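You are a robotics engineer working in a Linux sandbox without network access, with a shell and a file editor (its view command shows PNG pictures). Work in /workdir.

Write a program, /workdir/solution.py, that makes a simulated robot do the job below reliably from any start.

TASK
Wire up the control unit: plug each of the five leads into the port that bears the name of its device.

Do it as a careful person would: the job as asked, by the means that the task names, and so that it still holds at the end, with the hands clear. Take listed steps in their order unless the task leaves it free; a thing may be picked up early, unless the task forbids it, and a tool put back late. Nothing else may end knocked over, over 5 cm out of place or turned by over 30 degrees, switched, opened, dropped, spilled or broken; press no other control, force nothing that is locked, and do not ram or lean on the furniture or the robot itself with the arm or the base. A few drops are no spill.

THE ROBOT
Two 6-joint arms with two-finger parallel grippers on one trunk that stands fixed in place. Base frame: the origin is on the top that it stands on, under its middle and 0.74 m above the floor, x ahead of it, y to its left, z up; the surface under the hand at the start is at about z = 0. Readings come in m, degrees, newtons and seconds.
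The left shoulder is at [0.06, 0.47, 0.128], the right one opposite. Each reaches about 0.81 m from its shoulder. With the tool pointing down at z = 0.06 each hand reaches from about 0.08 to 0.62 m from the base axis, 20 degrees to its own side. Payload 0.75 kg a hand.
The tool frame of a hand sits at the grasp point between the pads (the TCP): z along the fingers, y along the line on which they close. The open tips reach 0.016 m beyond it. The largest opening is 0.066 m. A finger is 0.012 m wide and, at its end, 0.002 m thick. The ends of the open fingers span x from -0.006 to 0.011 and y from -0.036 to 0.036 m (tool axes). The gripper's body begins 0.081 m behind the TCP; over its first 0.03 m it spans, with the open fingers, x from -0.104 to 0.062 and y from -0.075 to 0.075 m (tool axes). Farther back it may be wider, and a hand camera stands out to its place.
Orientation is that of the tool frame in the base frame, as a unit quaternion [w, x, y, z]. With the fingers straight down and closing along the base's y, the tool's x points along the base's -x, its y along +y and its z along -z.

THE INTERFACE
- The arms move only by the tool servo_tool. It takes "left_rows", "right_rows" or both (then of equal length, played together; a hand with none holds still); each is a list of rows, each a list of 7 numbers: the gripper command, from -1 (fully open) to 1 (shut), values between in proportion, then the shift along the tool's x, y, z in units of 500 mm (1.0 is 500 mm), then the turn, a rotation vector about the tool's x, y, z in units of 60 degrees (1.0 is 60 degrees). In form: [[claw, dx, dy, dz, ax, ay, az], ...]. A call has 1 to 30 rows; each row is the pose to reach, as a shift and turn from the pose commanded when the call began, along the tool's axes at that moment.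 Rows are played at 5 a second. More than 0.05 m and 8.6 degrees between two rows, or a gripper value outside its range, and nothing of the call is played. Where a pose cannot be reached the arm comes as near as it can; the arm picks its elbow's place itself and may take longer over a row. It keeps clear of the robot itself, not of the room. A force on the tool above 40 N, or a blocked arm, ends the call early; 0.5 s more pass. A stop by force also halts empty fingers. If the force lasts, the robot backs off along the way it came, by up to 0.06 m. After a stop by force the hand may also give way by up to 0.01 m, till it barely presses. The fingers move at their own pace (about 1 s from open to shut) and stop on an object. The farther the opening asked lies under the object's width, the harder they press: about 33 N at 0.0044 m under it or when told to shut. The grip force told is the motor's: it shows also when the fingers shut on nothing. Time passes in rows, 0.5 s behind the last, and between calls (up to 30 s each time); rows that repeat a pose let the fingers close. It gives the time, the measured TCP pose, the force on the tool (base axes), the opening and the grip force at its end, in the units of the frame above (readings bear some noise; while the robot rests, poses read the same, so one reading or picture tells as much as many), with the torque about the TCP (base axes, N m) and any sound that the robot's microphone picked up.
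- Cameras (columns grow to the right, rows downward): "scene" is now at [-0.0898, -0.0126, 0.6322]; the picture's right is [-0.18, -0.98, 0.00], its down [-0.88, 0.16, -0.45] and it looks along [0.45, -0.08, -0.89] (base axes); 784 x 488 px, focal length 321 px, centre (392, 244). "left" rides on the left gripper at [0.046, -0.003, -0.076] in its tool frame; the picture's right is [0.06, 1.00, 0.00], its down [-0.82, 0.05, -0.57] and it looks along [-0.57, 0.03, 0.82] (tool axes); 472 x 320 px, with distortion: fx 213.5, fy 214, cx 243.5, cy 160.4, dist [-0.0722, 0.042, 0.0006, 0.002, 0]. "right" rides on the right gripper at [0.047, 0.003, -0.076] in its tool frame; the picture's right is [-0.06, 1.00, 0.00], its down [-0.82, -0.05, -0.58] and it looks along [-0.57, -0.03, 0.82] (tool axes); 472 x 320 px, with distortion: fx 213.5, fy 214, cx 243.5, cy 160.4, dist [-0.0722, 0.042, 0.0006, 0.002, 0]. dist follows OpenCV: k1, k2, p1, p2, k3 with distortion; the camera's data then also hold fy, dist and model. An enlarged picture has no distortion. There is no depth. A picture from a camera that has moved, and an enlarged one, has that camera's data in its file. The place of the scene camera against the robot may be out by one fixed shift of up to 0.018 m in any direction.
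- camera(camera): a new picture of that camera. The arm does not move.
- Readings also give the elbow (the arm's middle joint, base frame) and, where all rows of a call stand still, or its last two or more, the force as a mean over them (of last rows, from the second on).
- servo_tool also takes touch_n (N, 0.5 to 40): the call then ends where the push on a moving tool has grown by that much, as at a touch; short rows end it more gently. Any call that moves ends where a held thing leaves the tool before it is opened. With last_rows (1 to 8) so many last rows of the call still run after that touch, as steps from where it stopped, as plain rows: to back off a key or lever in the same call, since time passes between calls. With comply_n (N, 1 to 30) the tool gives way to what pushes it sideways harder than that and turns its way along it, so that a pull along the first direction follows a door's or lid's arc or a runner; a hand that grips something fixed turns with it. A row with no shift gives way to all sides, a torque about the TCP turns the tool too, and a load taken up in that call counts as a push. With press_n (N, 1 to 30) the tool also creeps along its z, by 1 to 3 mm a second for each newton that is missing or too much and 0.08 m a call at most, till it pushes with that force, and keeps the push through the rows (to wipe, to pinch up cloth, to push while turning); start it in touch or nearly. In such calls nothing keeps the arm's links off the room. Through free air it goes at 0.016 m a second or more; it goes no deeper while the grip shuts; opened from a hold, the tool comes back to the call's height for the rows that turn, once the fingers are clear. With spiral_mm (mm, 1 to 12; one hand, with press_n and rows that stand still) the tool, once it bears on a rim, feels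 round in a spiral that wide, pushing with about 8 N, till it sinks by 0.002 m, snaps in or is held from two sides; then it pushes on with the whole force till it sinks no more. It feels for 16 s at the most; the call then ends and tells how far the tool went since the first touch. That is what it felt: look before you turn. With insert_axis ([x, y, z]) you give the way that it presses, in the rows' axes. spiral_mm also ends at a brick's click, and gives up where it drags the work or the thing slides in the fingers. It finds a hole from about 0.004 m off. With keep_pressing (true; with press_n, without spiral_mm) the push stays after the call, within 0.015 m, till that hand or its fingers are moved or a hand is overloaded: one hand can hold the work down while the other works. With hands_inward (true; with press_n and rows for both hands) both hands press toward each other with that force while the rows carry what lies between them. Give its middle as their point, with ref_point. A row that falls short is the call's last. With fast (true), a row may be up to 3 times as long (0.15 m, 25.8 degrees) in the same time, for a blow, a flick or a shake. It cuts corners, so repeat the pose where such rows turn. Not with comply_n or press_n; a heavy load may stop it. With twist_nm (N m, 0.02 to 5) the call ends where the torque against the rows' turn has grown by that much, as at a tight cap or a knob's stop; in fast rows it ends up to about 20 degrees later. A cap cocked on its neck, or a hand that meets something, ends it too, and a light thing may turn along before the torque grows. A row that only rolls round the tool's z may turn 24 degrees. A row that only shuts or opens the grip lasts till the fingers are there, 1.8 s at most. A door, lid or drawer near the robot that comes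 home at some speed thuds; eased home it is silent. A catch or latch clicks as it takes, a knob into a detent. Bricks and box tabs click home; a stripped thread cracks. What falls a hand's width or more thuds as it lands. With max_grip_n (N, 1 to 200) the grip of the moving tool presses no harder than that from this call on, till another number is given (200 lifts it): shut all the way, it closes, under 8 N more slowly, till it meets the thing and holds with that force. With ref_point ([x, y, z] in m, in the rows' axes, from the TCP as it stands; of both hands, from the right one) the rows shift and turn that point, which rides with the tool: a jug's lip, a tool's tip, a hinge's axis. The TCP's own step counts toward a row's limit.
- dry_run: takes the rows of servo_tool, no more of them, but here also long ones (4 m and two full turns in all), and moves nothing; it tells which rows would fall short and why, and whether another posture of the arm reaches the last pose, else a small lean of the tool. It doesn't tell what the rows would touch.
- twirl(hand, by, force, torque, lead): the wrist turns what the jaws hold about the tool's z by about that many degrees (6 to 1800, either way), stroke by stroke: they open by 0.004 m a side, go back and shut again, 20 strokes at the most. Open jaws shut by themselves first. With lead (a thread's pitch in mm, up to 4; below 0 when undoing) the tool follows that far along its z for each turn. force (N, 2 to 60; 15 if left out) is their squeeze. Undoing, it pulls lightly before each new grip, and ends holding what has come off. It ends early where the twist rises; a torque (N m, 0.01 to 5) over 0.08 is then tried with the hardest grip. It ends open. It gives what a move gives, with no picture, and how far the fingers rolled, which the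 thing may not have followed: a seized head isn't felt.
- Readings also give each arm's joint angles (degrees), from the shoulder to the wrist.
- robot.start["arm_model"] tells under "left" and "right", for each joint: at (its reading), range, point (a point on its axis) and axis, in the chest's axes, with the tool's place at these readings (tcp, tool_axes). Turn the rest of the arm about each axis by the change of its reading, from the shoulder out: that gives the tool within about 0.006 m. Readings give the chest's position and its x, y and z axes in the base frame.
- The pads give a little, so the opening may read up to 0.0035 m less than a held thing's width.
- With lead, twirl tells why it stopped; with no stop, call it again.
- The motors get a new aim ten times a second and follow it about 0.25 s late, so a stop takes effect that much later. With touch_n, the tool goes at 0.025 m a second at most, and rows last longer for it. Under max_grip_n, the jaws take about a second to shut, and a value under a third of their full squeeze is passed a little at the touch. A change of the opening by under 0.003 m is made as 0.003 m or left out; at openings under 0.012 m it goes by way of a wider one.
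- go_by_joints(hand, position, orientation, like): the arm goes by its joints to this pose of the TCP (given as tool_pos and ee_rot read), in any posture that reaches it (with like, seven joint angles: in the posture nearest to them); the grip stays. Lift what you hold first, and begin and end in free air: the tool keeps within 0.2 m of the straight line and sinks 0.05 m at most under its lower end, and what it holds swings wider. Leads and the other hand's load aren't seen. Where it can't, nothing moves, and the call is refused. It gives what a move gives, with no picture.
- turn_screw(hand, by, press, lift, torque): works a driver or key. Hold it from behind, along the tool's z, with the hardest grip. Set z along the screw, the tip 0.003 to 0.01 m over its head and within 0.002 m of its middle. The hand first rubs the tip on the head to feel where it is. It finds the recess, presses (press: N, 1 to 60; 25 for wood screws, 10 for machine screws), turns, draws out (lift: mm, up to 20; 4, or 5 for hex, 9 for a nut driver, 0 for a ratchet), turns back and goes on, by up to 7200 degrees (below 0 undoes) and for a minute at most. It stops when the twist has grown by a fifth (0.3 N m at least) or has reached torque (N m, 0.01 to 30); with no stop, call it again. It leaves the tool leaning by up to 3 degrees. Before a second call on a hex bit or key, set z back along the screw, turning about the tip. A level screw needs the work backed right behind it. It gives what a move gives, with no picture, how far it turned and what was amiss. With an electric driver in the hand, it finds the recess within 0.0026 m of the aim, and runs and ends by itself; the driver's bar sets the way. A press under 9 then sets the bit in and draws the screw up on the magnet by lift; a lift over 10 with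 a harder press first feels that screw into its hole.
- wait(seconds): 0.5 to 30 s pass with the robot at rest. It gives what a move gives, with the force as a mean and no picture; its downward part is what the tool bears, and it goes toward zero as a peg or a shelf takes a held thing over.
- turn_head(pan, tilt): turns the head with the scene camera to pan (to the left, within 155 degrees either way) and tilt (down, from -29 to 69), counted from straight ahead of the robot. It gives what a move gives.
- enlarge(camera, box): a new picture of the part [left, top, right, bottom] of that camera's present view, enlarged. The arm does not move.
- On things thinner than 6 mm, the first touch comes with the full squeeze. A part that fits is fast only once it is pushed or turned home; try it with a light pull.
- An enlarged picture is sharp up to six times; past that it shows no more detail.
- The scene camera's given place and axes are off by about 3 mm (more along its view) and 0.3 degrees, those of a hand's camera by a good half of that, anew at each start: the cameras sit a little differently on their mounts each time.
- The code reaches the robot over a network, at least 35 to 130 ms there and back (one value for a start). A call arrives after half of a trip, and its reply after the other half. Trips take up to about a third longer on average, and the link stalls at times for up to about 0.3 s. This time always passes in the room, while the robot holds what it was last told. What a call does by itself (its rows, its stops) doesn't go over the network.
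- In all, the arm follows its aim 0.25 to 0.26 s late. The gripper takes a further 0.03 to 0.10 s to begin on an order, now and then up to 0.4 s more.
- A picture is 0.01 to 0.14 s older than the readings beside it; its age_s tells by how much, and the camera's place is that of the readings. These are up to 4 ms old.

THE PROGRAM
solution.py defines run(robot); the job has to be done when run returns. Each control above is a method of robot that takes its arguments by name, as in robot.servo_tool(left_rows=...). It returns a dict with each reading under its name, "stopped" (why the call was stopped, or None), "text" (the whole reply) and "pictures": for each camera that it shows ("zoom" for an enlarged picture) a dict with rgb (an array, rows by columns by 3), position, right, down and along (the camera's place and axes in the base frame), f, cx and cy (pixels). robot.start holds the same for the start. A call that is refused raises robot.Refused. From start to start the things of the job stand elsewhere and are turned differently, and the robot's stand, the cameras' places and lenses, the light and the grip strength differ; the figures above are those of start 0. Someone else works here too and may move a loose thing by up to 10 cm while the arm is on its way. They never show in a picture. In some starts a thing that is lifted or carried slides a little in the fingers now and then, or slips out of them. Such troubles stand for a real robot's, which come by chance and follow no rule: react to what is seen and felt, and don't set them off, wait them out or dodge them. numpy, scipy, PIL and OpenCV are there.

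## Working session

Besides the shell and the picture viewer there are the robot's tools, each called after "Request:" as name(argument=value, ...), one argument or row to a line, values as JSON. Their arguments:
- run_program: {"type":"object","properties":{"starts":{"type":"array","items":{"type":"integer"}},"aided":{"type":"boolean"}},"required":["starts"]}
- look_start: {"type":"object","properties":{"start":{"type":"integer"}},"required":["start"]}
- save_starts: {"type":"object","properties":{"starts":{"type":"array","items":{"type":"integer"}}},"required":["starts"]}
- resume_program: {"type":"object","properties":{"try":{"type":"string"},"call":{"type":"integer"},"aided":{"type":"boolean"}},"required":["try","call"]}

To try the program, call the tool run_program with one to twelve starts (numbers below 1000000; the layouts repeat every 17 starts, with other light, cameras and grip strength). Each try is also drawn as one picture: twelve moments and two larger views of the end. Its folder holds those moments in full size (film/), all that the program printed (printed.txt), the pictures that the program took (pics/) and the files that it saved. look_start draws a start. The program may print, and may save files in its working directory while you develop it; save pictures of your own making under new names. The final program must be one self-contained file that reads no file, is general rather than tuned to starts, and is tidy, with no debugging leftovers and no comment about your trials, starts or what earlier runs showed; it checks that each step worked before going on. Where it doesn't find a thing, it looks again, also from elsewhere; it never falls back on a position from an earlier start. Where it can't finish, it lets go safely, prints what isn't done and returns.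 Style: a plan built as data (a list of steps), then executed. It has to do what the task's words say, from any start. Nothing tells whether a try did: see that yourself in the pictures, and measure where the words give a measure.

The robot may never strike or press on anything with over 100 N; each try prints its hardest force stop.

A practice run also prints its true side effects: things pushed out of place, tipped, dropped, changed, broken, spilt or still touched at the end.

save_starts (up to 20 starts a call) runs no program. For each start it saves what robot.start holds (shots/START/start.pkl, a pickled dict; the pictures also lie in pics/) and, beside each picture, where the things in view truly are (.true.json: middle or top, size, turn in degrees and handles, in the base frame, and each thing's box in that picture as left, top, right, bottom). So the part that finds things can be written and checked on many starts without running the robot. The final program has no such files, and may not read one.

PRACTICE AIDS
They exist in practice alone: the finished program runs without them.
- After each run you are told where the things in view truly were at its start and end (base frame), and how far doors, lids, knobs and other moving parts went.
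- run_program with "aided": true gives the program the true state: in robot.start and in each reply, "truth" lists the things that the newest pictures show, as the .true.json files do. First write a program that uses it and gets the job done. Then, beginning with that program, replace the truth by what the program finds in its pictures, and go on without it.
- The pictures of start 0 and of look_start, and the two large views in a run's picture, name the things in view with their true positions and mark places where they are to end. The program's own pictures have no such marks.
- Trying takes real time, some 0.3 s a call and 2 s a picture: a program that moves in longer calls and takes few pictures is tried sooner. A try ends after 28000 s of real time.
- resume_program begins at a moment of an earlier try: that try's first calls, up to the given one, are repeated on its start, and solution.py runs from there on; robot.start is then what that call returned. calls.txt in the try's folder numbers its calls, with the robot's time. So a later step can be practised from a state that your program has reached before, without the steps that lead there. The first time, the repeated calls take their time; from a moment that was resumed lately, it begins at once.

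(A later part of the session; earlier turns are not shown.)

```bash
cd /workdir && sed -n 520,1020p solution.py
```

```text
def ink(view, plane, xs, ys):
    """How much darker than their light ground the thin strokes on a plane are."""
    grey, shown = view.flattened(view.grey, plane, xs, ys)
    ground = cv2.morphologyEx(grey, cv2.MORPH_CLOSE, np.ones((11, 11)))
    lightest = cv2.dilate(ground, np.ones((41, 41)))
    return cv2.GaussianBlur((1 - np.exp(grey - ground)) * np.exp(ground - lightest) * shown, (0, 0), 1.0)


def port_names(view, panel, margin=0.0):
    """Pictures of the ports' names, given the unit's pose in the camera's frame."""
    xs = np.arange(33 * MM - margin, 51 * MM + margin, INK_STEP)
    ys = np.arange(-26 * MM - margin, 26 * MM + margin, INK_STEP)
    return [ink(view, panel @ shift(port_centre(port)), xs, ys) for port in range(PORTS)]


def likeness(strokes, name):
    """How like the name each place is; bare places score nothing."""
    faint = np.random.default_rng(0).normal(0, 0.04, strokes.shape).astype(np.float32)
    return cv2.matchTemplate(strokes + faint, name, cv2.TM_CCOEFF_NORMED)


def recognise_panel(views, guess, pivot, sigma, names):
    """Like search_panel; as the ports all look alike, their names tell which is which."""
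    panel, shares = search_panel(views, guess, pivot, sigma)
    strokes = port_names(views[-1], panel, 2 * MM)

    def agreement(skip):
        return sum(max(likeness(strokes[port], names[port + skip]).max() - 0.5, 0) ** 2
                   for port in range(PORTS) if 0 <= port + skip < PORTS)

    as_guessed = norm(apply(panel @ inv(guess), pivot) - pivot) < PITCH / 3
    support, skip = max((agreement(skip) + 0.06 * (as_guessed and skip == 0), skip) for skip in (-1, 0, 1))
    if support < 0.06 or shares.sum() < 0.8:
        raise Trouble("the ports cannot be made out")
    return fit_panel(views, panel @ shift(-skip * PITCH * LEFT), pivot, sigma)


Label = namedtuple("Label", "score port place")


def spot_labels(view, panel, side, names):
    """Places on one side of the unit that look like a port's name; places are in the unit's frame."""
    xs, ys = np.arange(-0.02, 0.12, INK_STEP), side * np.arange(0.16, 0.5, INK_STEP)[::side]
    strokes = ink(view, panel @ shift((LABEL_HEIGHT - UNIT_TOP) * UP), xs, ys)
    labels = []
    for port, name in enumerate(names):
        for size in np.arange(0.7, 1.25, 0.04):
            sized = cv2.resize(name, None, fx=size, fy=size, interpolation=cv2.INTER_LINEAR)
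            scores = likeness(strokes, sized)
            along = scores.max(1)
            for row in np.flatnonzero((along == ndimage.maximum_filter1d(along, 41)) & (along > 0.3)):
                place = xs[scores[row].argmax() + sized.shape[1] // 2], ys[row + sized.shape[0] // 2], 0
                labels.append(Label(along[row], port, np.array(place)))
    return labels


def settle_labels(labels):
    """The best label for each port, no two of them in one place; the clearest come first."""
    chosen = []
    for label in sorted(labels, key=lambda label: -label.score):
        if all(label.port != other.port and norm(label.place - other.place) > 45 * MM for other in chosen):
            chosen.append(label)
    return chosen


def lead_mismatch(view, panel, label_place, tints):
    """How far each tint is from that of the lead that leaves a device at the end opposite its label."""
    xs, ys = np.arange(-0.175, -0.125, MM), np.arange(-0.045, 0.045, MM)
    colour, _ = view.flattened(view.colour, panel @ shift(label_place + (3 * MM - UNIT_TOP) * UP), xs, ys)
    strip = colour - ndimage.median_filter(colour, (31, 1, 1))
    mismatch = norm(hue_stressed(strip - np.reshape(tints, (-1, 1, 1, 3))), axis=-1)
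    along_best_line = np.zeros(mismatch.shape[:2])
    for across in np.moveaxis(mismatch, 2, 0):
        along_best_line = ndimage.minimum_filter1d(along_best_line, 3) + across / len(xs)
    return along_best_line[:, abs(ys) < 20 * MM].min(1)


# ---------------------------------------------------------------- the robot

class Link:
    """Calls the robot and keeps its latest readings."""

    def __init__(self, robot):
        self.robot, self.readings = robot, dict(robot.start)

    def call(self, control, **arguments):
        try:
            reply = getattr(self.robot, control)(**arguments)
        except self.robot.Refused as refusal:
            raise Trouble(f"{control} was refused: {refusal}") from refusal
        self.readings.update(reply)
        return reply

    def enlarge(self, camera, points):
        """A picture of the part of a camera's view that holds the points, which are in the camera's frame."""
        lens = View(self.robot.start["pictures"][camera])
        pixels = lens.pixels(np.asarray(points))
        low, high = pixels.min(0), pixels.max(0)
        size = lens.size * np.clip(np.max((high - low) / lens.size), 1 / 6, 0.9)
        corner = np.clip((low + high - size) / 2, 0, lens.size - size)
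        box = [int(edge) for edge in np.r_[corner, corner + size]]
        return View(self.call("enlarge", camera=camera, box=box)["pictures"]["zoom"])


def tool_pose(point, heading, tilt=0.0, roll=0.0):
    """A pose of the hand whose fingers lean from straight down toward the heading."""
    return frame(turn(heading * UP) @ turn((np.pi - tilt) * LEFT) @ turn(roll * UP), point)


class Arm:
    """One arm: its kinematics, the joint angles that it was last aimed at, and its moves."""

    JOINTS = [0, 1, 3, 4, 5, 6]
    # The joints are soft: the aim leads each by its sag, by its play in the way it moves, and by load over stiffness.
    SAG = np.array([0, -1.1, -0.48, -0.27, 0, 0]) * DEG
    PLAY = np.array([0.1, 0.8, 0.35, 0.2, 0.21, 0.17]) * DEG
    STIFFNESS = np.array([250, 260, 260, 62, 145, 9.5])
    WIDEST = 66 * MM

    def __init__(self, link, side):
        self.link, self.side = link, side
        start = link.robot.start
        model = start["arm_model"][side]
        chest = frame(np.transpose(start["chest axes"]), start["chest position"])
        self.zero = np.array(model["at"])[self.JOINTS] * DEG
        self.limits = np.array(model["range"])[self.JOINTS].T * DEG
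        self.pivots = apply(chest, model["point"])[self.JOINTS]
        self.axes = unit(np.array(model["axis"])[self.JOINTS] @ chest[:3, :3].T)
        self.tool = chest @ frame(Rotation.from_matrix(np.transpose(model["tool_axes"])).as_matrix(), model["tcp"])
        self.mount = inv(self.pose) @ View(start["pictures"][side]).pose
        self.aim, self.claw = self.joints, -1.0
        self.offset = np.zeros(3)  # from where the head's camera sees a thing to where this arm reads it
        self.knows_unit = False  # whether that was measured on the unit, rather than on a plug

    def reading(self, name):
        return np.array(self.link.readings[f"{self.side}_{name}"])

    @property
    def pose(self):
        return frame(Rotation.from_quat(np.roll(self.reading("ee_rot"), -1)).as_matrix(), self.reading("tool_pos"))

    @property
    def joints(self):
        read = self.reading("joint angles")[self.JOINTS] * DEG
        try:
            return self.solve(self.pose, read, margin=-5 * DEG)
        except Trouble:
            return read

    @property
    def holding(self):
        return self.claw == 1 and 12 * MM < self.reading("grip_width") < 20 * MM

    def forward(self, joints):
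        """The hand's pose at these joint angles, and its Jacobian."""
        pose, pivots, axes = np.eye(4), [], []
        for pivot, axis, axes_turned in zip(self.pivots, self.axes, turn(self.axes * (joints - self.zero)[:, None])):
            pivots.append(apply(pose, pivot))
            axes.append(pose[:3, :3] @ axis)
            pose = pose @ frame(axes_turned, pivot - axes_turned @ pivot)
        pose = pose @ self.tool
        return pose, np.vstack([np.cross(axes, pose[:3, 3] - pivots).T, np.transpose(axes)])

    def solve(self, goal, joints, margin=3 * DEG):
        """The joint angles near the given ones that put the hand at the goal."""
        weight = np.repeat([1, 0.2], 3)
        for _ in range(60):
            pose, jacobian = self.forward(joints)
            error, jacobian = weight * gap(pose, goal), weight[:, None] * jacobian
            if norm(error) < 2e-5:
                return joints
            step = np.linalg.solve(jacobian.T @ jacobian + 1e-5 * np.eye(6), jacobian.T @ error)
            joints = np.clip(joints + step * min(1, 0.4 / abs(step).max()),
                             self.limits[0] + margin, self.limits[1] - margin)
        raise Trouble(f"a pose is out of the {self.side} arm's reach")

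    def reach(self, goal, joints, *further):
        """Like solve, for one pose after another; gives no postures if any is out of reach."""
        postures = []
        try:
            for pose in (goal, *further):
                postures.append(joints := self.solve(pose, joints))
        except Trouble:
            return []
        return postures

    def swing(self, *postures, pace=1.0):
        """Move through these joint angles, each joint at an even rate."""
        path = [self.aim]
        for goal in postures:
            start = path[-1]
            poses = [self.forward(joints)[0] for joints in np.linspace(start, goal, 9)]
            steps = np.array([gap(a, b) for a, b in zip(poses, poses[1:])])
            rows = 8 * max(norm(steps[:, :3], axis=1).max() / 0.04, norm(steps[:, 3:], axis=1).max() / (7.5 * DEG))
            path += list(np.linspace(start, goal, int(rows / pace) + 2)[1:])
        for first in range(1, len(path), 30):
            self.play(path[first:first + 30])

    def slide(self, *goals, pace=1.0):
        """Move the hand through these poses along straight lines."""
        path = [self.aim]
        for goal in goals:
            start = self.forward(path[-1])[0]
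            step = gap(start, goal)
            count = int(max(norm(step[:3]) / 0.038, norm(step[3:]) / (7 * DEG)) / pace) + 1
            for part in np.arange(1, count + 1) / count:
                path.append(self.solve(nudge(part * step, start[:3, 3]) @ start, path[-1]))
        self.swing(*path[1:])

    def correct(self, goal):
        """Shift the aim by as much as the hand is away from the goal, having taken up the joints' play."""
        joints = self.joints
        move = self.solve(goal, joints) - joints
        way = np.clip(move / (0.15 * DEG), -1, 1)
        slack = way * np.maximum(0.8 * self.PLAY - np.sign(way) * (self.aim - joints - self.SAG), 0)
        self.swing(self.aim + slack, self.aim + slack + move, pace=0.5)

    def push(self, goals, force, point):
        """Move the hand through these poses while it pushes with a force at a point."""
        joints, aims = self.joints, []
        for goal in goals:
            before, joints = joints, self.solve(goal, joints)
            pose, jacobian = self.forward(joints)
            load = jacobian.T @ np.r_[force, np.cross(point - pose[:3, 3], force)] / self.STIFFNESS
            way = joints - before + np.linalg.solve(jacobian, np.r_[2 * MM * unit(force), 0, 0, 0])
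            lead = self.SAG + load + self.PLAY * np.tanh(way / (0.3 * DEG))
            aims += [before + lead, joints + lead]
        self.swing(*aims, pace=0.4)

    def relax(self):
        """Stop pushing."""
        self.swing(self.joints + self.SAG)

    def play(self, path):
        start = inv(self.forward(self.aim)[0])
        moves = [start @ self.forward(joints)[0] for joints in path]
        rows = [np.r_[self.claw, move[:3, 3] / 0.5, turn_of(move[:3, :3]) / (60 * DEG)].tolist() for move in moves]
        reply = self.link.call("servo_tool", **{f"{self.side}_rows": rows})
        self.aim = self.joints if reply["stopped"] else path[-1]
        if reply["stopped"]:
            raise Trouble(f"the {self.side} arm was stopped: {reply['stopped']}")

    def settle(self):
        """Tell the robot the aim outright, so that moves counted from it do not drift."""
        pose = self.forward(self.aim)[0]
        self.link.call("go_by_joints", hand=self.side, position=pose[:3, 3].tolist(),
                       orientation=np.roll(Rotation.from_matrix(pose[:3, :3]).as_quat(), 1).tolist(),
                       like=np.insert(self.aim / DEG, 2, 0).tolist())

    def set_opening(self, width):
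        """The fingers go to this width with the next move."""
        self.claw = float(np.clip(1 - 2 * width / self.WIDEST, -1, 1))

    def grip(self, width):
        self.set_opening(width)
        self.play([self.aim])

    def look_at(self, points):
        """A picture from the hand's camera that holds the points, which are in the hand's frame."""
        return self.link.enlarge(self.side, apply(inv(self.mount), points))


# ---------------------------------------------------------------- the bench

# Postures near which the arms work, as angles of the six joints.
UPRIGHT = np.array([55, 15, 75, 0, 90, 0]) * DEG
GRASPING = np.array([70, 28, 100, -50, 50, -75]) * DEG
PLUGGING = np.array([55, 28, 85, -56, 47, 95]) * DEG
ROLL = np.eye(6)[5]
# Depths of a plug in its port: from which on it stands by itself, may have latched, and is home.
STANDS, LATCHES, SEATED = 6 * MM, 10 * MM, 11.1 * MM


class Lead:
    """A lead's port, the tint of its plug, and where that is known to have lain first and last."""

    def __init__(self, port, sighting):
        self.port, self.tint, self.home, self.last = port, sighting.tint, sighting.pose, sighting.pose
        self.depth = None  # how deep the plug stands in its port
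        self.stance = None  # the arm that has carried it there, and its heading
        self.setbacks = 0

    @property
    def plugged(self):
        return self.depth is not None and self.depth > SEATED

    def claim(self, sighting):
        """How well a sighting suits this lead's plug."""
        return sighting.quality - 0.5 * tint_gap(sighting.tint, self.tint) + 0.1 * alike(sighting.pose, self.last)


def alike(a, b):
    return distance(a, b) < 10 * MM and norm(gap(a, b)[3:]) < 20 * DEG


def tint_gap(a, b):
    return norm(hue_stressed(a - b))


class Bench:
    """The robot and what it has learnt about the things before it; poses are as the head's camera sees them."""

    def __init__(self, robot):
        self.link = Link(robot)
        self.arms = [Arm(self.link, side) for side in ("left", "right")]
        self.head = self.panel = self.names = self.labels = None
        self.leads = []
        self.unconfirmed = []  # poses of plugs that a hand went for without finding them

    def park(self, arm):
        arm.swing(arm.solve(tool_pose([0.26, np.copysign(0.42, arm.pivots[0, 1]), 0.25], 0), UPRIGHT))
        arm.settle()

    def clear_view(self):
        for arm in self.arms:
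            self.park(arm)

    def overview(self, points):
        """A picture from the head's camera that holds the points."""
        view = self.link.enlarge("scene", apply(inv(self.head), points))
        view.pose = self.head
        return view

    def hover(self, arm, point):
        """Hold a hand's camera high above a point, with the fingers out of its way."""
        arm.set_opening(0)
        heading = heading_of(point - arm.pivots[0]) / 2
        for tilt in (15, 25, 35, 45):
            pose = tool_pose(np.zeros(3), heading, tilt * DEG, np.pi)
            pose[:3, 3] = point * [1, 1, 0] + 0.3 * UP - pose[:3, :3] @ arm.mount[:3, 3]
            if joints := arm.reach(pose, GRASPING):
                return arm.swing(*joints)
        raise Trouble(f"the {arm.side} hand cannot look from there")

    def find_unit(self):
        for pan, tilt in ((0, 55), (25, 50), (-25, 50)):
            self.link.call("turn_head", pan=pan, tilt=tilt)
            view = self.link.enlarge("scene", corners(shift(UP), 2, 2))
            self.head, rough = view.pose, spot_unit(view)
            view = self.overview(corners(rough @ shift(0.015 * AHEAD), 0.06, 0.17))
            guess = inv(self.head) @ rough
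            panel, shares = fit_panel([view], guess, guess[:3, 3], np.repeat([10 * MM, 1 * DEG], 3))
            if shares.mean() > 0.6:
                self.head = shift((UNIT_TOP - (self.head @ panel)[2, 3]) * UP) @ self.head
                self.panel, self.names = panel, port_names(view, panel)
                return
        raise Trouble("the control unit is not in sight")

    @property
    def heading(self):
        return heading_of((self.head @ self.panel)[:3, 0])

    @property
    def unit(self):
        return level_frame((self.head @ self.panel)[:3, 3], self.heading)

    def on_table(self, ahead, left):
        return self.unit @ shift([ahead, left, -UNIT_TOP])

    def labels_from_above(self, arm, side):
        """A hand's picture of the labels on one side, and the unit's pose in its camera's frame."""
        self.hover(arm, self.on_table(0.04, side * 0.22)[:3, 3])
        in_hand = inv(arm.pose) @ self.unit
        views = [arm.look_at(corners(in_hand, 0.06, 0.3)),
                 arm.look_at(corners(in_hand @ shift([0.02, side * 0.07, 0]), 0.05, 0.11))]
        guess = inv(arm.mount) @ in_hand
        panel, _ = recognise_panel(views, guess, guess[:3, 3], np.repeat([15 * MM, 3 * DEG], 3), self.names)
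        return arm.look_at(corners(arm.mount @ panel @ shift([0.05, side * 0.32, -0.02]), 0.05, 0.15)), panel

    def label_views(self):
        """Pictures of the labels on either side, with the unit's pose in each: from the head, then from above."""
        for side in (1, -1):
            devices = shift(LABEL_HEIGHT * UP) @ self.on_table(0.05, side * 0.32)
            yield side, self.overview(corners(devices, 0.05, 0.16)), self.panel
        for side, arm in ((-1, self.arms[1]), (1, self.arms[0])):
            try:
                view, panel = self.labels_from_above(arm, side)
            except Trouble as trouble:
                print(f"No view of the labels from the {arm.side} hand: {trouble}.")
                continue
            finally:
                self.park(arm)
            yield side, view, panel

    def read_labels(self):
        labels = []
        for side, view, panel in self.label_views():
            labels += spot_labels(view, panel, side, self.names)
            self.labels = [label for label in settle_labels(labels) if label.score > 0.72]
            if len(self.labels) == PORTS:
                break
        if len(self.labels) < PORTS - 1:
            raise Trouble("too few labels can be read")

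    @property
    def obstacles(self):
        """Points on the unit, on the plugs that stand in it and on the devices."""
        def block(base, *spans):
            return base + MM * np.array(list(product(*(np.linspace(a, b, (b - a) // 8 + 2) for a, b in spans))))

        parts = [block(0, (-33, 65), (-147, 147), (-12, -6))]
        parts += [block(port_centre(lead.port), (-8, 8), (-8, 8), (0, 45)) for lead in self.leads if lead.depth]
        parts += [block(label.place, (-100, 10), (-40, 40), (-25, 20)) for label in self.labels]
        return apply(self.unit, np.vstack(parts))

    def plausible(self, sighting):
        """Whether a plug can be lying there: on the open table, or on the unit beside the standing ones."""
        ahead, left, up = place = apply(inv(self.unit), sighting.pose[:3, 3])
        if up < 0:
            before_device = any(abs(left - label.place[1]) < 0.03 for label in self.labels)
            return ahead < (-0.1 if before_device else -0.035)
        standing = [port_centre(lead.port) for lead in self.leads if lead.depth]
        return -0.04 < ahead < 0.07 and abs(left) < 0.15 and all(norm(place - port) > 21 * MM for port in standing)

    def discounted(self, sighting):
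        failures = sum(alike(sighting.pose, pose) for pose in self.unconfirmed)
        return sighting._replace(quality=sighting.quality - 0.07 * failures)

    def sightings(self, first):
        """What may be loose plugs, look by look: ever more of them from the head, then what each hand sees."""
        def spotted(view, plane, half_size):
            return [self.discounted(s) for s in spot_plugs(view, plane, half_size) if self.plausible(s)]

        table = self.on_table(-0.17, 0), (0.17, 0.3)
        areas = [first, table, (self.unit @ shift(0.015 * AHEAD), (0.06, 0.16))]
        areas += [(self.on_table(ahead, left), (0.15, 0.18)) for ahead in (-0.06, -0.26) for left in (-0.28, 0, 0.28)]
        found = []
        for plane, half_size in areas:
            found = distinct(found + spotted(self.overview(corners(plane, *half_size)), plane, half_size))
            yield found
        plane, half_size = table
        for arm in self.arms:
            self.hover(arm, plane[:3, 3])
            view = arm.look_at(corners(inv(arm.pose) @ shift(arm.offset) @ plane, *half_size))
            view.pose = shift(-arm.offset) @ view.pose
            self.park(arm)
            yield distinct(spotted(view, plane, half_size))

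    def match_leads(self):
        """Tell by the leads' colours which plug belongs to which device; shorter spans are to be wired first."""
        places = {label.port: label.place for label in self.labels}
        views = {side: self.overview(corners(self.on_table(-0.09, side * 0.32), 0.06, 0.17)) for side in (1, -1)}
        for sightings in self.sightings((self.on_table(-0.15, 0), (0.13, 0.23))):
            sightings = [sighting for sighting in sightings if sighting.quality > 0.55]
            if len(sightings) < PORTS:
                continue
            costs = np.tile([2 * max(0.68 - sighting.quality, 0.0) for sighting in sightings], (PORTS, 1))
            for port, place in places.items():
                costs[port] += lead_mismatch(views[np.sign(place[1])], self.panel, place, [s.tint for s in sightings])
            ports, chosen = linear_sum_assignment(costs)
            if costs[ports, chosen].max() < 0.4:
                leads = [Lead(port, sightings[k]) for port, k in zip(ports, chosen)]
                self.leads = sorted(leads, key=lambda lead: norm(places.get(lead.port, LEFT) - port_centre(lead.port)))
                return
        raise Trouble("not every device's plug is in sight")

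    @property
    def loose(self):
        return [lead for lead in self.leads if lead.depth is None]

    def find_plug(self, lead):
        """Look for a lead's plug until it is clearly seen; no sighting can stand for two loose plugs."""
        best, least = None, 0.42
        for sightings in self.sightings((lead.last @ shift(-BODY_RADIUS * UP), (0.12, 0.15))):
            claims = np.array([[other.claim(sighting) for sighting in sightings] for other in self.loose])
            for row, column in zip(*linear_sum_assignment(np.maximum(claims, 0.42), maximize=True)):
                if self.loose[row] is lead and claims[row, column] > least:
                    best, least = sightings[column], claims[row, column]
            if least > 0.6:
                break
        if not best:
            lead.depth = STANDS if lead.stance else None  # it may have stayed in its port: inspect will tell
            raise Trouble("its plug lies nowhere in sight")
        return best

    def inspect(self):
        """Check from the head which ports hold a plug; where that is unclear, what was believed stands."""
        view = self.overview(corners(self.unit @ shift(0.02 * UP), 0.04, 0.14, 0.03))
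        for lead in self.leads:
            occupancy = port_occupancy(view, self.panel, lead.port)
            if lead.stance and not -0.25 < occupancy < 0.05:
                lead.depth = (lead.depth or STANDS) if occupancy > 0 else None


# ---------------------------------------------------------------- wiring one lead

# The hand's poses in the frame of a lying plug. To be plugged in, it is taken from behind with the camera
# straight above it; one that lies awkwardly is first taken from above and laid down afresh.
GRASP = tool_pose([-9 * MM, 0, 5.8 * MM], 0, 38 * DEG, np.pi)
TOP_GRASPS = [frame(turn(lean * DEG * AHEAD)) @ tool_pose([0, 0, 8 * MM], heading, tilt * DEG, np.pi)
              for lean in (0, 13, -13, 26, -26) for tilt in (0, 18, 35) for heading in (0, np.pi)]
OPENING, NARROW = 35 * MM, 27 * MM
STAND_OFF = 60 * MM
PANEL_SIGMA = np.repeat([8 * MM, 3 * DEG], 3)
# The pushes that seat a plug, as newtons and degrees of wiggle about the unit's axes.
PUSHES = [(force, (0, 0, 5)) for force in (9, 12, 15, 18)] + [(force, (0, 2, 7)) for force in (20, 23, 26)]

Stance = namedtuple("Stance", "arm heading cost")
```

```bash
cd /workdir && sed -n 1020,1515p solution.py
```

```text
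def strain(joints):
    """How near a posture is to a stretched elbow or a straight wrist."""
    return (max(0, 65 * DEG - joints[2]) / (15 * DEG)) ** 2 + (max(0, 40 * DEG - joints[4]) / (8 * DEG)) ** 2


def raised(pose, height):
    return shift(height * UP) @ pose


def short_of(grasp, height):
    """A grasp drawn back from the plug, square to the plug's axis."""
    return shift(-height * unit(grasp[:3, 2] * [0, 1, 1])) @ grasp


def clearance(hand, points):
    """How far the half-open hand, which widens from its fingertips on, keeps from the points."""
    x, y, z = apply(inv(hand), points).T
    back = 16 * MM - z
    half_x = np.where(back < 95 * MM, 10 * MM + 0.3 * back, 105 * MM)
    half_y = NARROW / 2 + 2 * MM + 0.42 * np.minimum(back, 0.14)
    return np.max([-back, abs(x) - half_x, abs(y) - half_y], 0).min()


class Wiring:
    """The steps that take one lead's plug from where it lies into its port."""

    def __init__(self, bench, lead):
        self.bench, self.lead = bench, lead
        self.sighting = self.arm = self.heading = None
        self.way = []  # the postures through which the plug was carried, the first being where it can be let go
        self.at_port = self.jammed = False
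        self.jams = 0
        self.tip = self.axis = self.panel = None  # the held plug and the unit, in the frame of the hand's camera
        self.seen_from = None

    # ------------------------------------------------ picking up

    def find(self):
        self.sighting = self.bench.find_plug(self.lead)

    def over_port(self, arm, heading, height, back=0.0, aside=0.0):
        """The hand's pose when the plug points down from a height over its port, or from near there."""
        middle = apply(self.bench.unit, port_centre(self.lead.port) + [-back, aside, height + TIP_TO_MIDDLE])
        return frame(turn(heading * UP) @ turn(np.pi / 2 * LEFT) @ turn(np.pi * AHEAD), middle + arm.offset) @ GRASP

    def stances(self, plug):
        """The arms that can take a plug lying like this into its port, with their headings and strain there."""
        place = inv(self.bench.unit) @ plug
        hemmed_in = place[2, 3] > 0 or clearance(plug @ GRASP, self.bench.obstacles) < 10 * MM
        if hemmed_in or abs(heading_of(place[:3, 0])) > 70 * DEG:
            return []
        stances = []
        for arm in self.bench.arms:
            grasp = shift(arm.offset) @ plug @ GRASP
            taking = arm.reach(grasp, GRASPING, raised(grasp, 0.12))
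            for slant in np.arange(-25, 26, 5) * DEG if taking else ():
                heading = self.bench.heading + slant
                low, high = self.over_port(arm, heading, -0.015), self.over_port(arm, heading, 0.08, STAND_OFF)
                if plugging := arm.reach(low, PLUGGING, high):
                    cost = max(map(strain, taking)) + max(map(strain, plugging)) + (slant / (15 * DEG)) ** 2
                    stances.append(Stance(arm, heading, cost))
        return [stance for stance in stances if stance.cost < 14]

    def lay_out(self):
        """See to it that the plug lies so that an arm can plug it in, and choose that arm."""
        if not self.stances(self.sighting.pose):
            self.lay_afresh()
            self.find()
        stances = self.stances(self.sighting.pose)
        if not stances:
            raise Trouble("neither arm can take its plug to the port")
        self.arm, self.heading, _ = min(stances, key=lambda stance: stance.cost)

    def lay_afresh(self):
        """Move the plug to a free spot on the open table, by a grasp that keeps clear of what stands near it."""
        bench, plug = self.bench, self.sighting.pose
        others = [other.last for other in bench.loose if other is not self.lead]
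        spots = [level_frame(self.lead.home[:3, 3], bench.heading) @ shift([-back, aside, 0])
                 for back in (0, 0.04) for aside in (0, 0.05, -0.05, 0.1, -0.1)]
        spots = [spot for spot in spots if all(distance(spot, other) > 45 * MM for other in others)]
        rooms = [(min(clearance(plug @ grasp, bench.obstacles), 5 * MM), grasp) for grasp in TOP_GRASPS]
        grasps = [grasp for room, grasp in sorted(rooms, key=lambda pair: -pair[0]) if room > -3 * MM]
        arms = sorted(bench.arms, key=lambda arm: norm(plug[:3, 3] - arm.pivots[0]))
        for grasp, spot, arm in product(grasps, filter(self.stances, spots), arms):
            taking, laying = (shift(arm.offset) @ pose @ grasp for pose in (plug, spot))
            start, end = raised(taking, 0.07), raised(laying, 0.07)
            midway = nudge(gap(start, end) / 2, start[:3, 3]) @ start
            if way := arm.reach(taking, UPRIGHT, start, midway, end, laying):
                self.arm = arm
                self.take(grasp, way[0], 0.07)
                arm.swing(way[2], way[3], pace=0.6)
                self.way, self.lead.last = [way[4], way[3]], spot
                return self.let_go()
        raise Trouble("neither hand can get at its plug")

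    def spot_from_hand(self, expected):
        """The plug's pose as the arm reads it, if the hand's camera finds it near where it is expected."""
        arm, bench, wanted = self.arm, self.bench, self.sighting
        view = arm.look_at(corners(inv(arm.pose) @ expected, 0.07, 0.07))
        planes = [raised(expected, height * MM - BODY_RADIUS) for height in (0, 9, -9)]
        sightings = distinct([s for plane in planes for s in spot_plugs(view, plane, (0.09, 0.08), 6 * MM)])
        sightings.sort(key=lambda s: tint_gap(s.tint, wanted.tint) + distance(s.pose, expected) / 0.2 - 2 * s.quality)
        rivals = [other.tint for other in bench.loose if other is not self.lead]
        for pose, tint, quality in sightings:
            in_place = distance(pose, expected) < 60 * MM and norm(gap(expected, pose)[3:]) < 25 * DEG
            limit = min([0.6] + [tint_gap(tint, rival) + 0.08 for rival in rivals])
            if quality > max(0.54, 1.27 - wanted.quality) and in_place and tint_gap(tint, wanted.tint) < limit:
                self.lead.last = wanted.pose
                bench.unconfirmed = [other for other in bench.unconfirmed if not alike(other, wanted.pose)]
                return pose
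        bench.unconfirmed.append(wanted.pose)
        raise Trouble("its plug is not where it was seen")

    def follow(self, plug):
        """The pose of the lying plug after a new look from the hand."""
        arm = self.arm
        view = arm.look_at(corners(inv(arm.pose) @ plug, 0.042, 0.025))
        guess = inv(view.pose) @ plug
        sigma = np.array([3 * MM, 3 * MM, 4 * MM, 0.05, 0.06])
        tip, axis, share = search_plug(view, apply(guess, TIP_TO_MIDDLE * AHEAD), guess[:3, 0], sigma)
        if share < 0.5:
            raise Trouble("its plug went out of sight under the hand")
        return level_frame(apply(view.pose, tip - TIP_TO_MIDDLE * axis), heading_of(view.pose[:3, :3] @ axis))

    def approach(self, plug, pose, height):
        """Move the hand to a height over a pose in the plug's frame; gives the plug and the hand's miss anew."""
        self.arm.correct(plug @ short_of(pose, height))
        plug = self.follow(plug)
        return plug, apply(inv(plug), self.arm.pose[:3, 3]) - pose[:3, 3]

    def descend(self, plug, pose, heights):
        """Approach through these heights, unless the fingers meet something first."""
        for height in heights:
            plug, miss = self.approach(plug, pose, height)
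            if miss[2] > height + MM and self.arm.reading("ft_force")[2] > (5 if height < 10 * MM else 12):
                self.arm.relax()
                break
        if miss[2] > 11 * MM:
            raise Trouble("something keeps the hand off its plug")
        return plug, miss

    def take(self, grasp, posture, lift, run_up=0.0):
        """Lower the hand by sight, run the fingers up along the plug to clear it of leads, grip it and lift it.

        Without a run-up the fingers come straight down close beside the plug."""
        arm = self.arm
        plug, landing = shift(arm.offset) @ self.sighting.pose, shift(-run_up * AHEAD) @ grasp
        arm.set_opening(arm.WIDEST)
        arm.swing(*(arm.solve(plug @ short_of(landing, height), posture) for height in (lift, 0.06)))
        plug = self.follow(self.spot_from_hand(plug))
        arm.grip(OPENING if run_up else NARROW)
        plug, miss = self.descend(plug, landing, np.array([24, 11, 4]) * MM)
        skim = np.clip(miss[2] + MM, 5 * MM, 9 * MM)
        for _ in range(4):
            plug, miss = self.approach(plug, grasp, skim)
            if norm(miss[:2]) < 3 * MM:
                break
        plug, miss = self.descend(plug, grasp, np.array([1.5, -1.5]) * MM)
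        if np.any(abs(miss) > np.array([5, 7, 8]) * MM):
            raise Trouble("the fingers do not get down beside its plug")
        if not arm.knows_unit:
            arm.offset = (plug - self.sighting.pose)[:3, 3]
        arm.grip(0)
        self.check_hold()
        self.way = [arm.joints, arm.solve(raised(arm.pose, lift), arm.joints)]
        arm.slide(raised(arm.pose, lift), pace=0.7)
        self.check_hold()

    def check_hold(self):
        if not self.arm.holding:
            raise Trouble("the fingers do not hold its plug, or not that alone")

    def pick(self):
        """Take the plug from behind; after a setback the fingers are to land elsewhere than before."""
        self.take(GRASP, GRASPING, 0.11, 0 if self.lead.setbacks % 2 else 18 * MM)

    # ------------------------------------------------ carrying

    @property
    def lane(self):
        """How far to the left of its port the plug comes in: away from its neighbours, and further out after a jam."""
        taken = [other.port for other in self.bench.leads if other.depth]
        away = (self.lead.port - 1 in taken) - (self.lead.port + 1 in taken)
        return -40 * MM * (away or 1) * (-1) ** self.jams if self.jams else 12 * MM * away

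    def in_lane(self, back):
        return self.arm.solve(self.over_port(self.arm, self.heading, 0.065, back, self.lane), PLUGGING)

    def carry(self):
        """Stand the plug up well before its port, turning the hand while it hangs so that the lead stays under it."""
        arm = self.arm
        point = self.bench.on_table(-0.15, port_centre(self.lead.port)[1])[:3, 3] + 0.15 * UP
        outward = (point - arm.pivots[0]) * [1, 1, 0]
        point -= max(0, norm(outward) - 0.54) * unit(outward)
        lean = nudge(np.r_[0, 0, 0, 12 * DEG * np.cross(unit(outward), UP)], point)
        way = [arm.solve(lean @ tool_pose(point, heading_of(self.lead.last[:3, 0]), 0, np.pi), UPRIGHT - 2 * ROLL),
               arm.solve(lean @ tool_pose(point, self.heading), UPRIGHT + ROLL), self.in_lane(2 * STAND_OFF)]
        arm.swing(*way)
        self.way += way
        self.check_hold()

    def line_up(self):
        """Come straight in between the other leads, and see how the plug sits and where the port is."""
        self.at_port, self.lead.stance = True, (self.arm, self.heading)
        self.arm.swing(self.in_lane(2 * STAND_OFF), self.in_lane(STAND_OFF), pace=0.6)
        self.check_hold()
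        meant = self.expect_plug()
        self.measure_plug(self.wide_view())
        slid = apply(inv(meant), self.tip - TIP_TO_MIDDLE * self.axis)
        if abs(slid[0]) > 10 * MM or abs(slid[2]) > 7 * MM or self.axis @ meant[:3, 0] < np.cos(18 * DEG):
            raise Trouble("its plug has slid too far in the fingers")
        self.find_port()

    def expect_plug(self):
        """Take the plug to be where it is meant to sit in the fingers, and give that pose."""
        meant = inv(GRASP @ self.arm.mount)
        self.tip, self.axis = apply(meant, TIP_TO_MIDDLE * AHEAD), meant[:3, 0]
        return meant

    def find_port(self):
        """Find the unit by the hand's camera; where too little of it shows, look again from a little aside."""
        arm, bench, port = self.arm, self.bench, port_centre(self.lead.port)
        for aside in (-15 * MM, 30 * MM, None):
            view = self.wide_view()
            guess = inv(view.pose) @ shift(arm.offset) @ bench.unit
            try:
                self.panel, _ = recognise_panel([view], guess, apply(guess, port), PANEL_SIGMA, bench.names)
                break
            except Trouble:
                if aside is None:
                    raise
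                arm.correct(shift(aside * bench.unit[:3, 1] - 8 * MM * UP) @ arm.pose)
        self.seen_from = view.pose
        arm.offset, arm.knows_unit = apply(view.pose @ self.panel, port) - apply(bench.unit, port), True

    # ------------------------------------------------ plugging in

    def wide_view(self):
        return self.arm.look_at(corners(inv(GRASP), 0.06, 0.1))

    def measure_plug(self, view):
        """Find anew just how the plug sits in the fingers."""
        arm = self.arm
        tip, axis, _ = search_plug(view, self.tip, self.axis, np.array([6 * MM, 2 * MM, 4 * MM, 0.03, 0.12]))
        ends = [corners(arm.mount @ shift(tip - back * MM * axis), 0.009, 0.009) for back in (6, 48)]
        self.tip, self.axis, share = fit_held_plug([arm.look_at(end) for end in ends], tip, axis)
        if share < 0.5:
            raise Trouble("its plug cannot be made out in the fingers")

    def look_at_panel(self):
        view = self.wide_view()
        guess = inv(view.pose) @ self.seen_from @ self.panel
        port = apply(guess, port_centre(self.lead.port))
        refine = search_panel if distance(view.pose, self.seen_from) > 5 * MM else fit_panel
        self.panel, shares = refine([view], guess, port, 0.6 * PANEL_SIGMA)
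        if shares.sum() < 1.1:
            self.panel, shares = recognise_panel([view], guess, port, PANEL_SIGMA, self.bench.names)
        self.seen_from = view.pose
        return view

    def look(self, closely=False):
        """Look at the plug and its port; a plug that has shifted in the air is measured anew."""
        self.check_hold()
        view = self.look_at_panel()
        tip, axis, share = fit_plug([view], self.tip, self.axis, np.array([3 * MM, 1 * MM, 0.03 * MM, 0.01, 0.001]))
        if closely or (self.miss[2] > 0 and (share < 0.7 or norm(tip - self.tip) > 0.8 * MM)):
            self.measure_plug(view)
        elif self.miss[2] < 0:
            self.tip, self.axis = tip, axis

    def gauge(self):
        """See how deep the plug stands in its port."""
        view = self.look_at_panel()
        depth = standing_depth(view, self.panel, self.lead.port)
        if depth is None:
            if not self.arm.holding:
                self.lead.depth = None
            raise Trouble("its plug is not seen to stand in the port")
        self.tip = apply(self.panel, port_centre(self.lead.port) - depth * UP)
        self.lead.depth = depth if depth > STANDS else None
        return depth

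    @property
    def miss(self):
        """Where the plug's tip is from the middle of its port, in the unit's frame."""
        return apply(inv(self.panel), self.tip) - port_centre(self.lead.port)

    def steered(self, miss, wiggle=(0, 0, 0)):
        """The hand's pose that has the plug's tip at this miss and its axis upright, but for a wiggle."""
        axes = self.panel[:3, :3]
        step = np.r_[axes @ (miss - self.miss), np.cross(axes[:, 2], self.axis) + axes @ wiggle]
        return self.arm.pose @ self.arm.mount @ nudge(step, self.tip) @ inv(self.arm.mount)

    def guide(self, miss, closely=False):
        """Bring the plug's tip to this miss, unless a taut lead or anything else resists."""
        self.arm.correct(self.steered(miss))
        if norm(self.arm.reading("ft_force")[:2]) > 20:
            raise Trouble("something holds the hand back")
        self.look(closely)

    def press(self, force, wiggle):
        """Push the plug straight down; wiggling it keeps it from jamming."""
        arm = self.arm
        camera = arm.pose @ arm.mount
        goals = [self.steered(self.miss * UP, part * np.array(wiggle) * DEG) for part in (0, 1, -1, 0)]
        arm.push(goals, -force * (camera @ self.panel)[:3, 2], apply(camera, self.tip))

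    def enter(self):
        """Guide the tip into the port by sight; after landing on the rim, try again a little aside.

        It comes in low from the front, which sweeps aside the other leads instead of trapping them."""
        for part, height in ((1, 16 * MM), (0.8, 9 * MM), (0.35, 9 * MM)):
            self.guide(height * UP + part * (self.lane * LEFT - STAND_OFF * AHEAD))
        if self.jams:
            self.guide(9 * MM * UP - 0.4 * self.lane * LEFT)
        for aside in np.array([[0, 0, 0], [0, 0, 0], [1.4, 0, 0], [-1.4, 0, 0], [2.6, 0, 0], [-2.6, 0, 0]]) * MM:
            for height in np.array([8, 5, 2.5, 2.5, 2.5, 2.5]) * MM:
                self.guide(aside + height * UP)
                if self.miss[2] < 4 * MM and norm((self.miss - aside)[:2]) < 0.9 * MM:
                    break
            self.guide(aside - 3 * MM * UP)
            if self.miss[2] > -2 * MM:
                self.press(5, (0, 0, 3))
                self.look()
            if self.miss[2] < -1.5 * MM and norm(self.miss[:2]) < 4 * MM:
                return
            self.guide(13 * MM * UP, closely=True)
        raise Trouble("its plug does not find the port")

    def seat(self):
        """Push the plug home and once more, and see that it stays there when let go."""
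        for force, wiggle in PUSHES:
            was_home = self.lead.plugged
            self.press(force, wiggle)
            if self.gauge() > SEATED and was_home:
                break
        self.arm.relax()
        if self.lead.depth:
            self.arm.grip(OPENING)
            self.gauge()
        self.jammed = (self.lead.depth or 0) < LATCHES
        self.jams += self.jammed
        if not self.lead.plugged:
            raise Trouble("its plug does not go home")

    def unjam(self):
        """Draw a jammed plug straight out again, so that a lead that it has pinched can spring free."""
        if not self.jammed:
            return
        if not self.arm.holding:
            self.regrip()
        for force, wiggle in PUSHES:
            self.press(-force, wiggle)
            self.look()
            if self.miss[2] > 0:
                self.lead.depth, self.jammed = None, False
                return
        raise Trouble("its plug does not come out")

    def regrip(self):
        """Bring the open fingers to their place on the standing plug, and shut them."""
        self.arm.grip(OPENING)
        for _ in range(2):
            depth = self.gauge()
            self.expect_plug()
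            self.arm.correct(self.steered(-depth * UP))
        self.arm.grip(0)
        self.check_hold()
        self.gauge()
        self.axis = -self.panel[:3, 2]

    def way_out(self, pose):
        """Poses that lead back from one at the port, low at first so as to pass under the lead."""
        forward = turn(self.heading * UP)[:, 0]
        return [shift(up * UP - back * forward) @ pose for back, up in ((0.03, 0.012), (0.06, 0.05), (0.09, 0.15))]

    def return_to_port(self):
        """Bring the open hand back to a plug that stands in its port."""
        self.arm, self.heading = self.lead.stance
        arm, depth = self.arm, self.lead.depth
        _, near, far = self.way_out(self.over_port(arm, self.heading, -depth))
        arm.set_opening(OPENING)
        arm.swing(arm.solve(far, PLUGGING))
        self.at_port = True
        arm.slide(near, pace=0.6)
        self.expect_plug()
        self.find_port()
        arm.correct(self.way_out(self.steered(-depth * UP))[0])
        self.look_at_panel()
        arm.correct(self.steered(-depth * UP))

    # ------------------------------------------------ letting go

    def withdraw(self):
        self.arm.slide(*self.way_out(self.arm.pose), pace=0.6)
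        self.at_port = self.jammed = False
        self.bench.park(self.arm)

    def lay_down(self):
        """Carry the plug back along its way, and lower it onto the table."""
        arm = self.arm
        if self.at_port:
            arm.relax()
            arm.correct(raised(arm.pose, 0.025))
        self.at_port = False
        arm.swing(*self.way[:0:-1])
        del self.way[1:]
        for height in (0.02, 0.002):
            arm.correct(raised(arm.forward(self.way[0])[0], height))

    def let_go(self):
        """End any step safely: lay down a plug that would not stand, open the hand and take it away."""
        arm = self.arm
        if arm is None:
            return
        if arm.holding and self.lead.depth is None:
            self.lay_down()
        arm.relax()
        arm.grip(OPENING)
        if self.at_port:
            return self.withdraw()
        clear = raised(arm.pose, np.clip(0.15 - arm.pose[2, 3], 0, 0.12))
        arm.swing(*arm.reach(clear, arm.joints), pace=0.6)
        self.bench.park(arm)


# ---------------------------------------------------------------- the plan

Step = namedtuple("Step", "action recovery lead")
MOST_PLANS, PUT_OFF_AFTER, GIVE_UP_AFTER = 35, 5, 10


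def survey_plan(bench):
    actions = [bench.clear_view, bench.find_unit, bench.read_labels, bench.match_leads]
    return [Step(action, [bench.clear_view], None) for action in actions]


def wiring_plan(bench, jobs):
    """The steps that remain; a lead that keeps giving trouble is put off, and at last given up."""
    plan = []
    for job in sorted(jobs, key=lambda job: job.lead.setbacks // PUT_OFF_AFTER):
        lead = job.lead
        if lead.plugged or lead.setbacks >= GIVE_UP_AFTER:
            continue
        if lead.depth is None:
            actions = [job.find, job.lay_out, job.pick, job.carry, job.line_up, job.enter]
        else:
            actions = [job.return_to_port, job.regrip]
        actions += [job.seat, job.withdraw, bench.inspect]
        plan += [Step(action, [job.unjam, job.let_go, bench.inspect], lead) for action in actions]
    return plan


def subject(lead):
    return f"the lead for port {lead.port + 1} from the right" if lead else "the first look"


def succeeds(action, lead):
    try:
        action()
    except (Trouble, ValueError) as trouble:
        print(f"Trouble with {subject(lead)}: {trouble}.")
        return False
    return True


def persist(attempt, *arguments):
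    """Make an attempt until it works, three times at the most."""
    return any(attempt(*arguments) for _ in range(3))


def execute(plan):
    """Take the steps in turn, up to the first that fails, and recover from that; tells whether none failed."""
    for step in plan:
        if not succeeds(step.action, step.lead):
            for action in step.recovery:
                persist(succeeds, action, step.lead)
            if step.lead:
                step.lead.setbacks += 1
            return False
    return True


def run(robot):
    bench = Bench(robot)
    persist(execute, survey_plan(bench))
    jobs = [Wiring(bench, lead) for lead in bench.leads]
    for _ in range(MOST_PLANS):
        execute(wiring_plan(bench, jobs))
    if not bench.leads:
        print("Not done: no lead is plugged in.")
    for lead in bench.leads:
        if not lead.plugged:
            print(f"Not done: {subject(lead)} is not plugged in.")
```

```bash
cd /workdir && cp solution.py final_candidate_A.py && md5sum solution.py
```

```text
b6d0679e03813f92357853f2800f378d  solution.py
```

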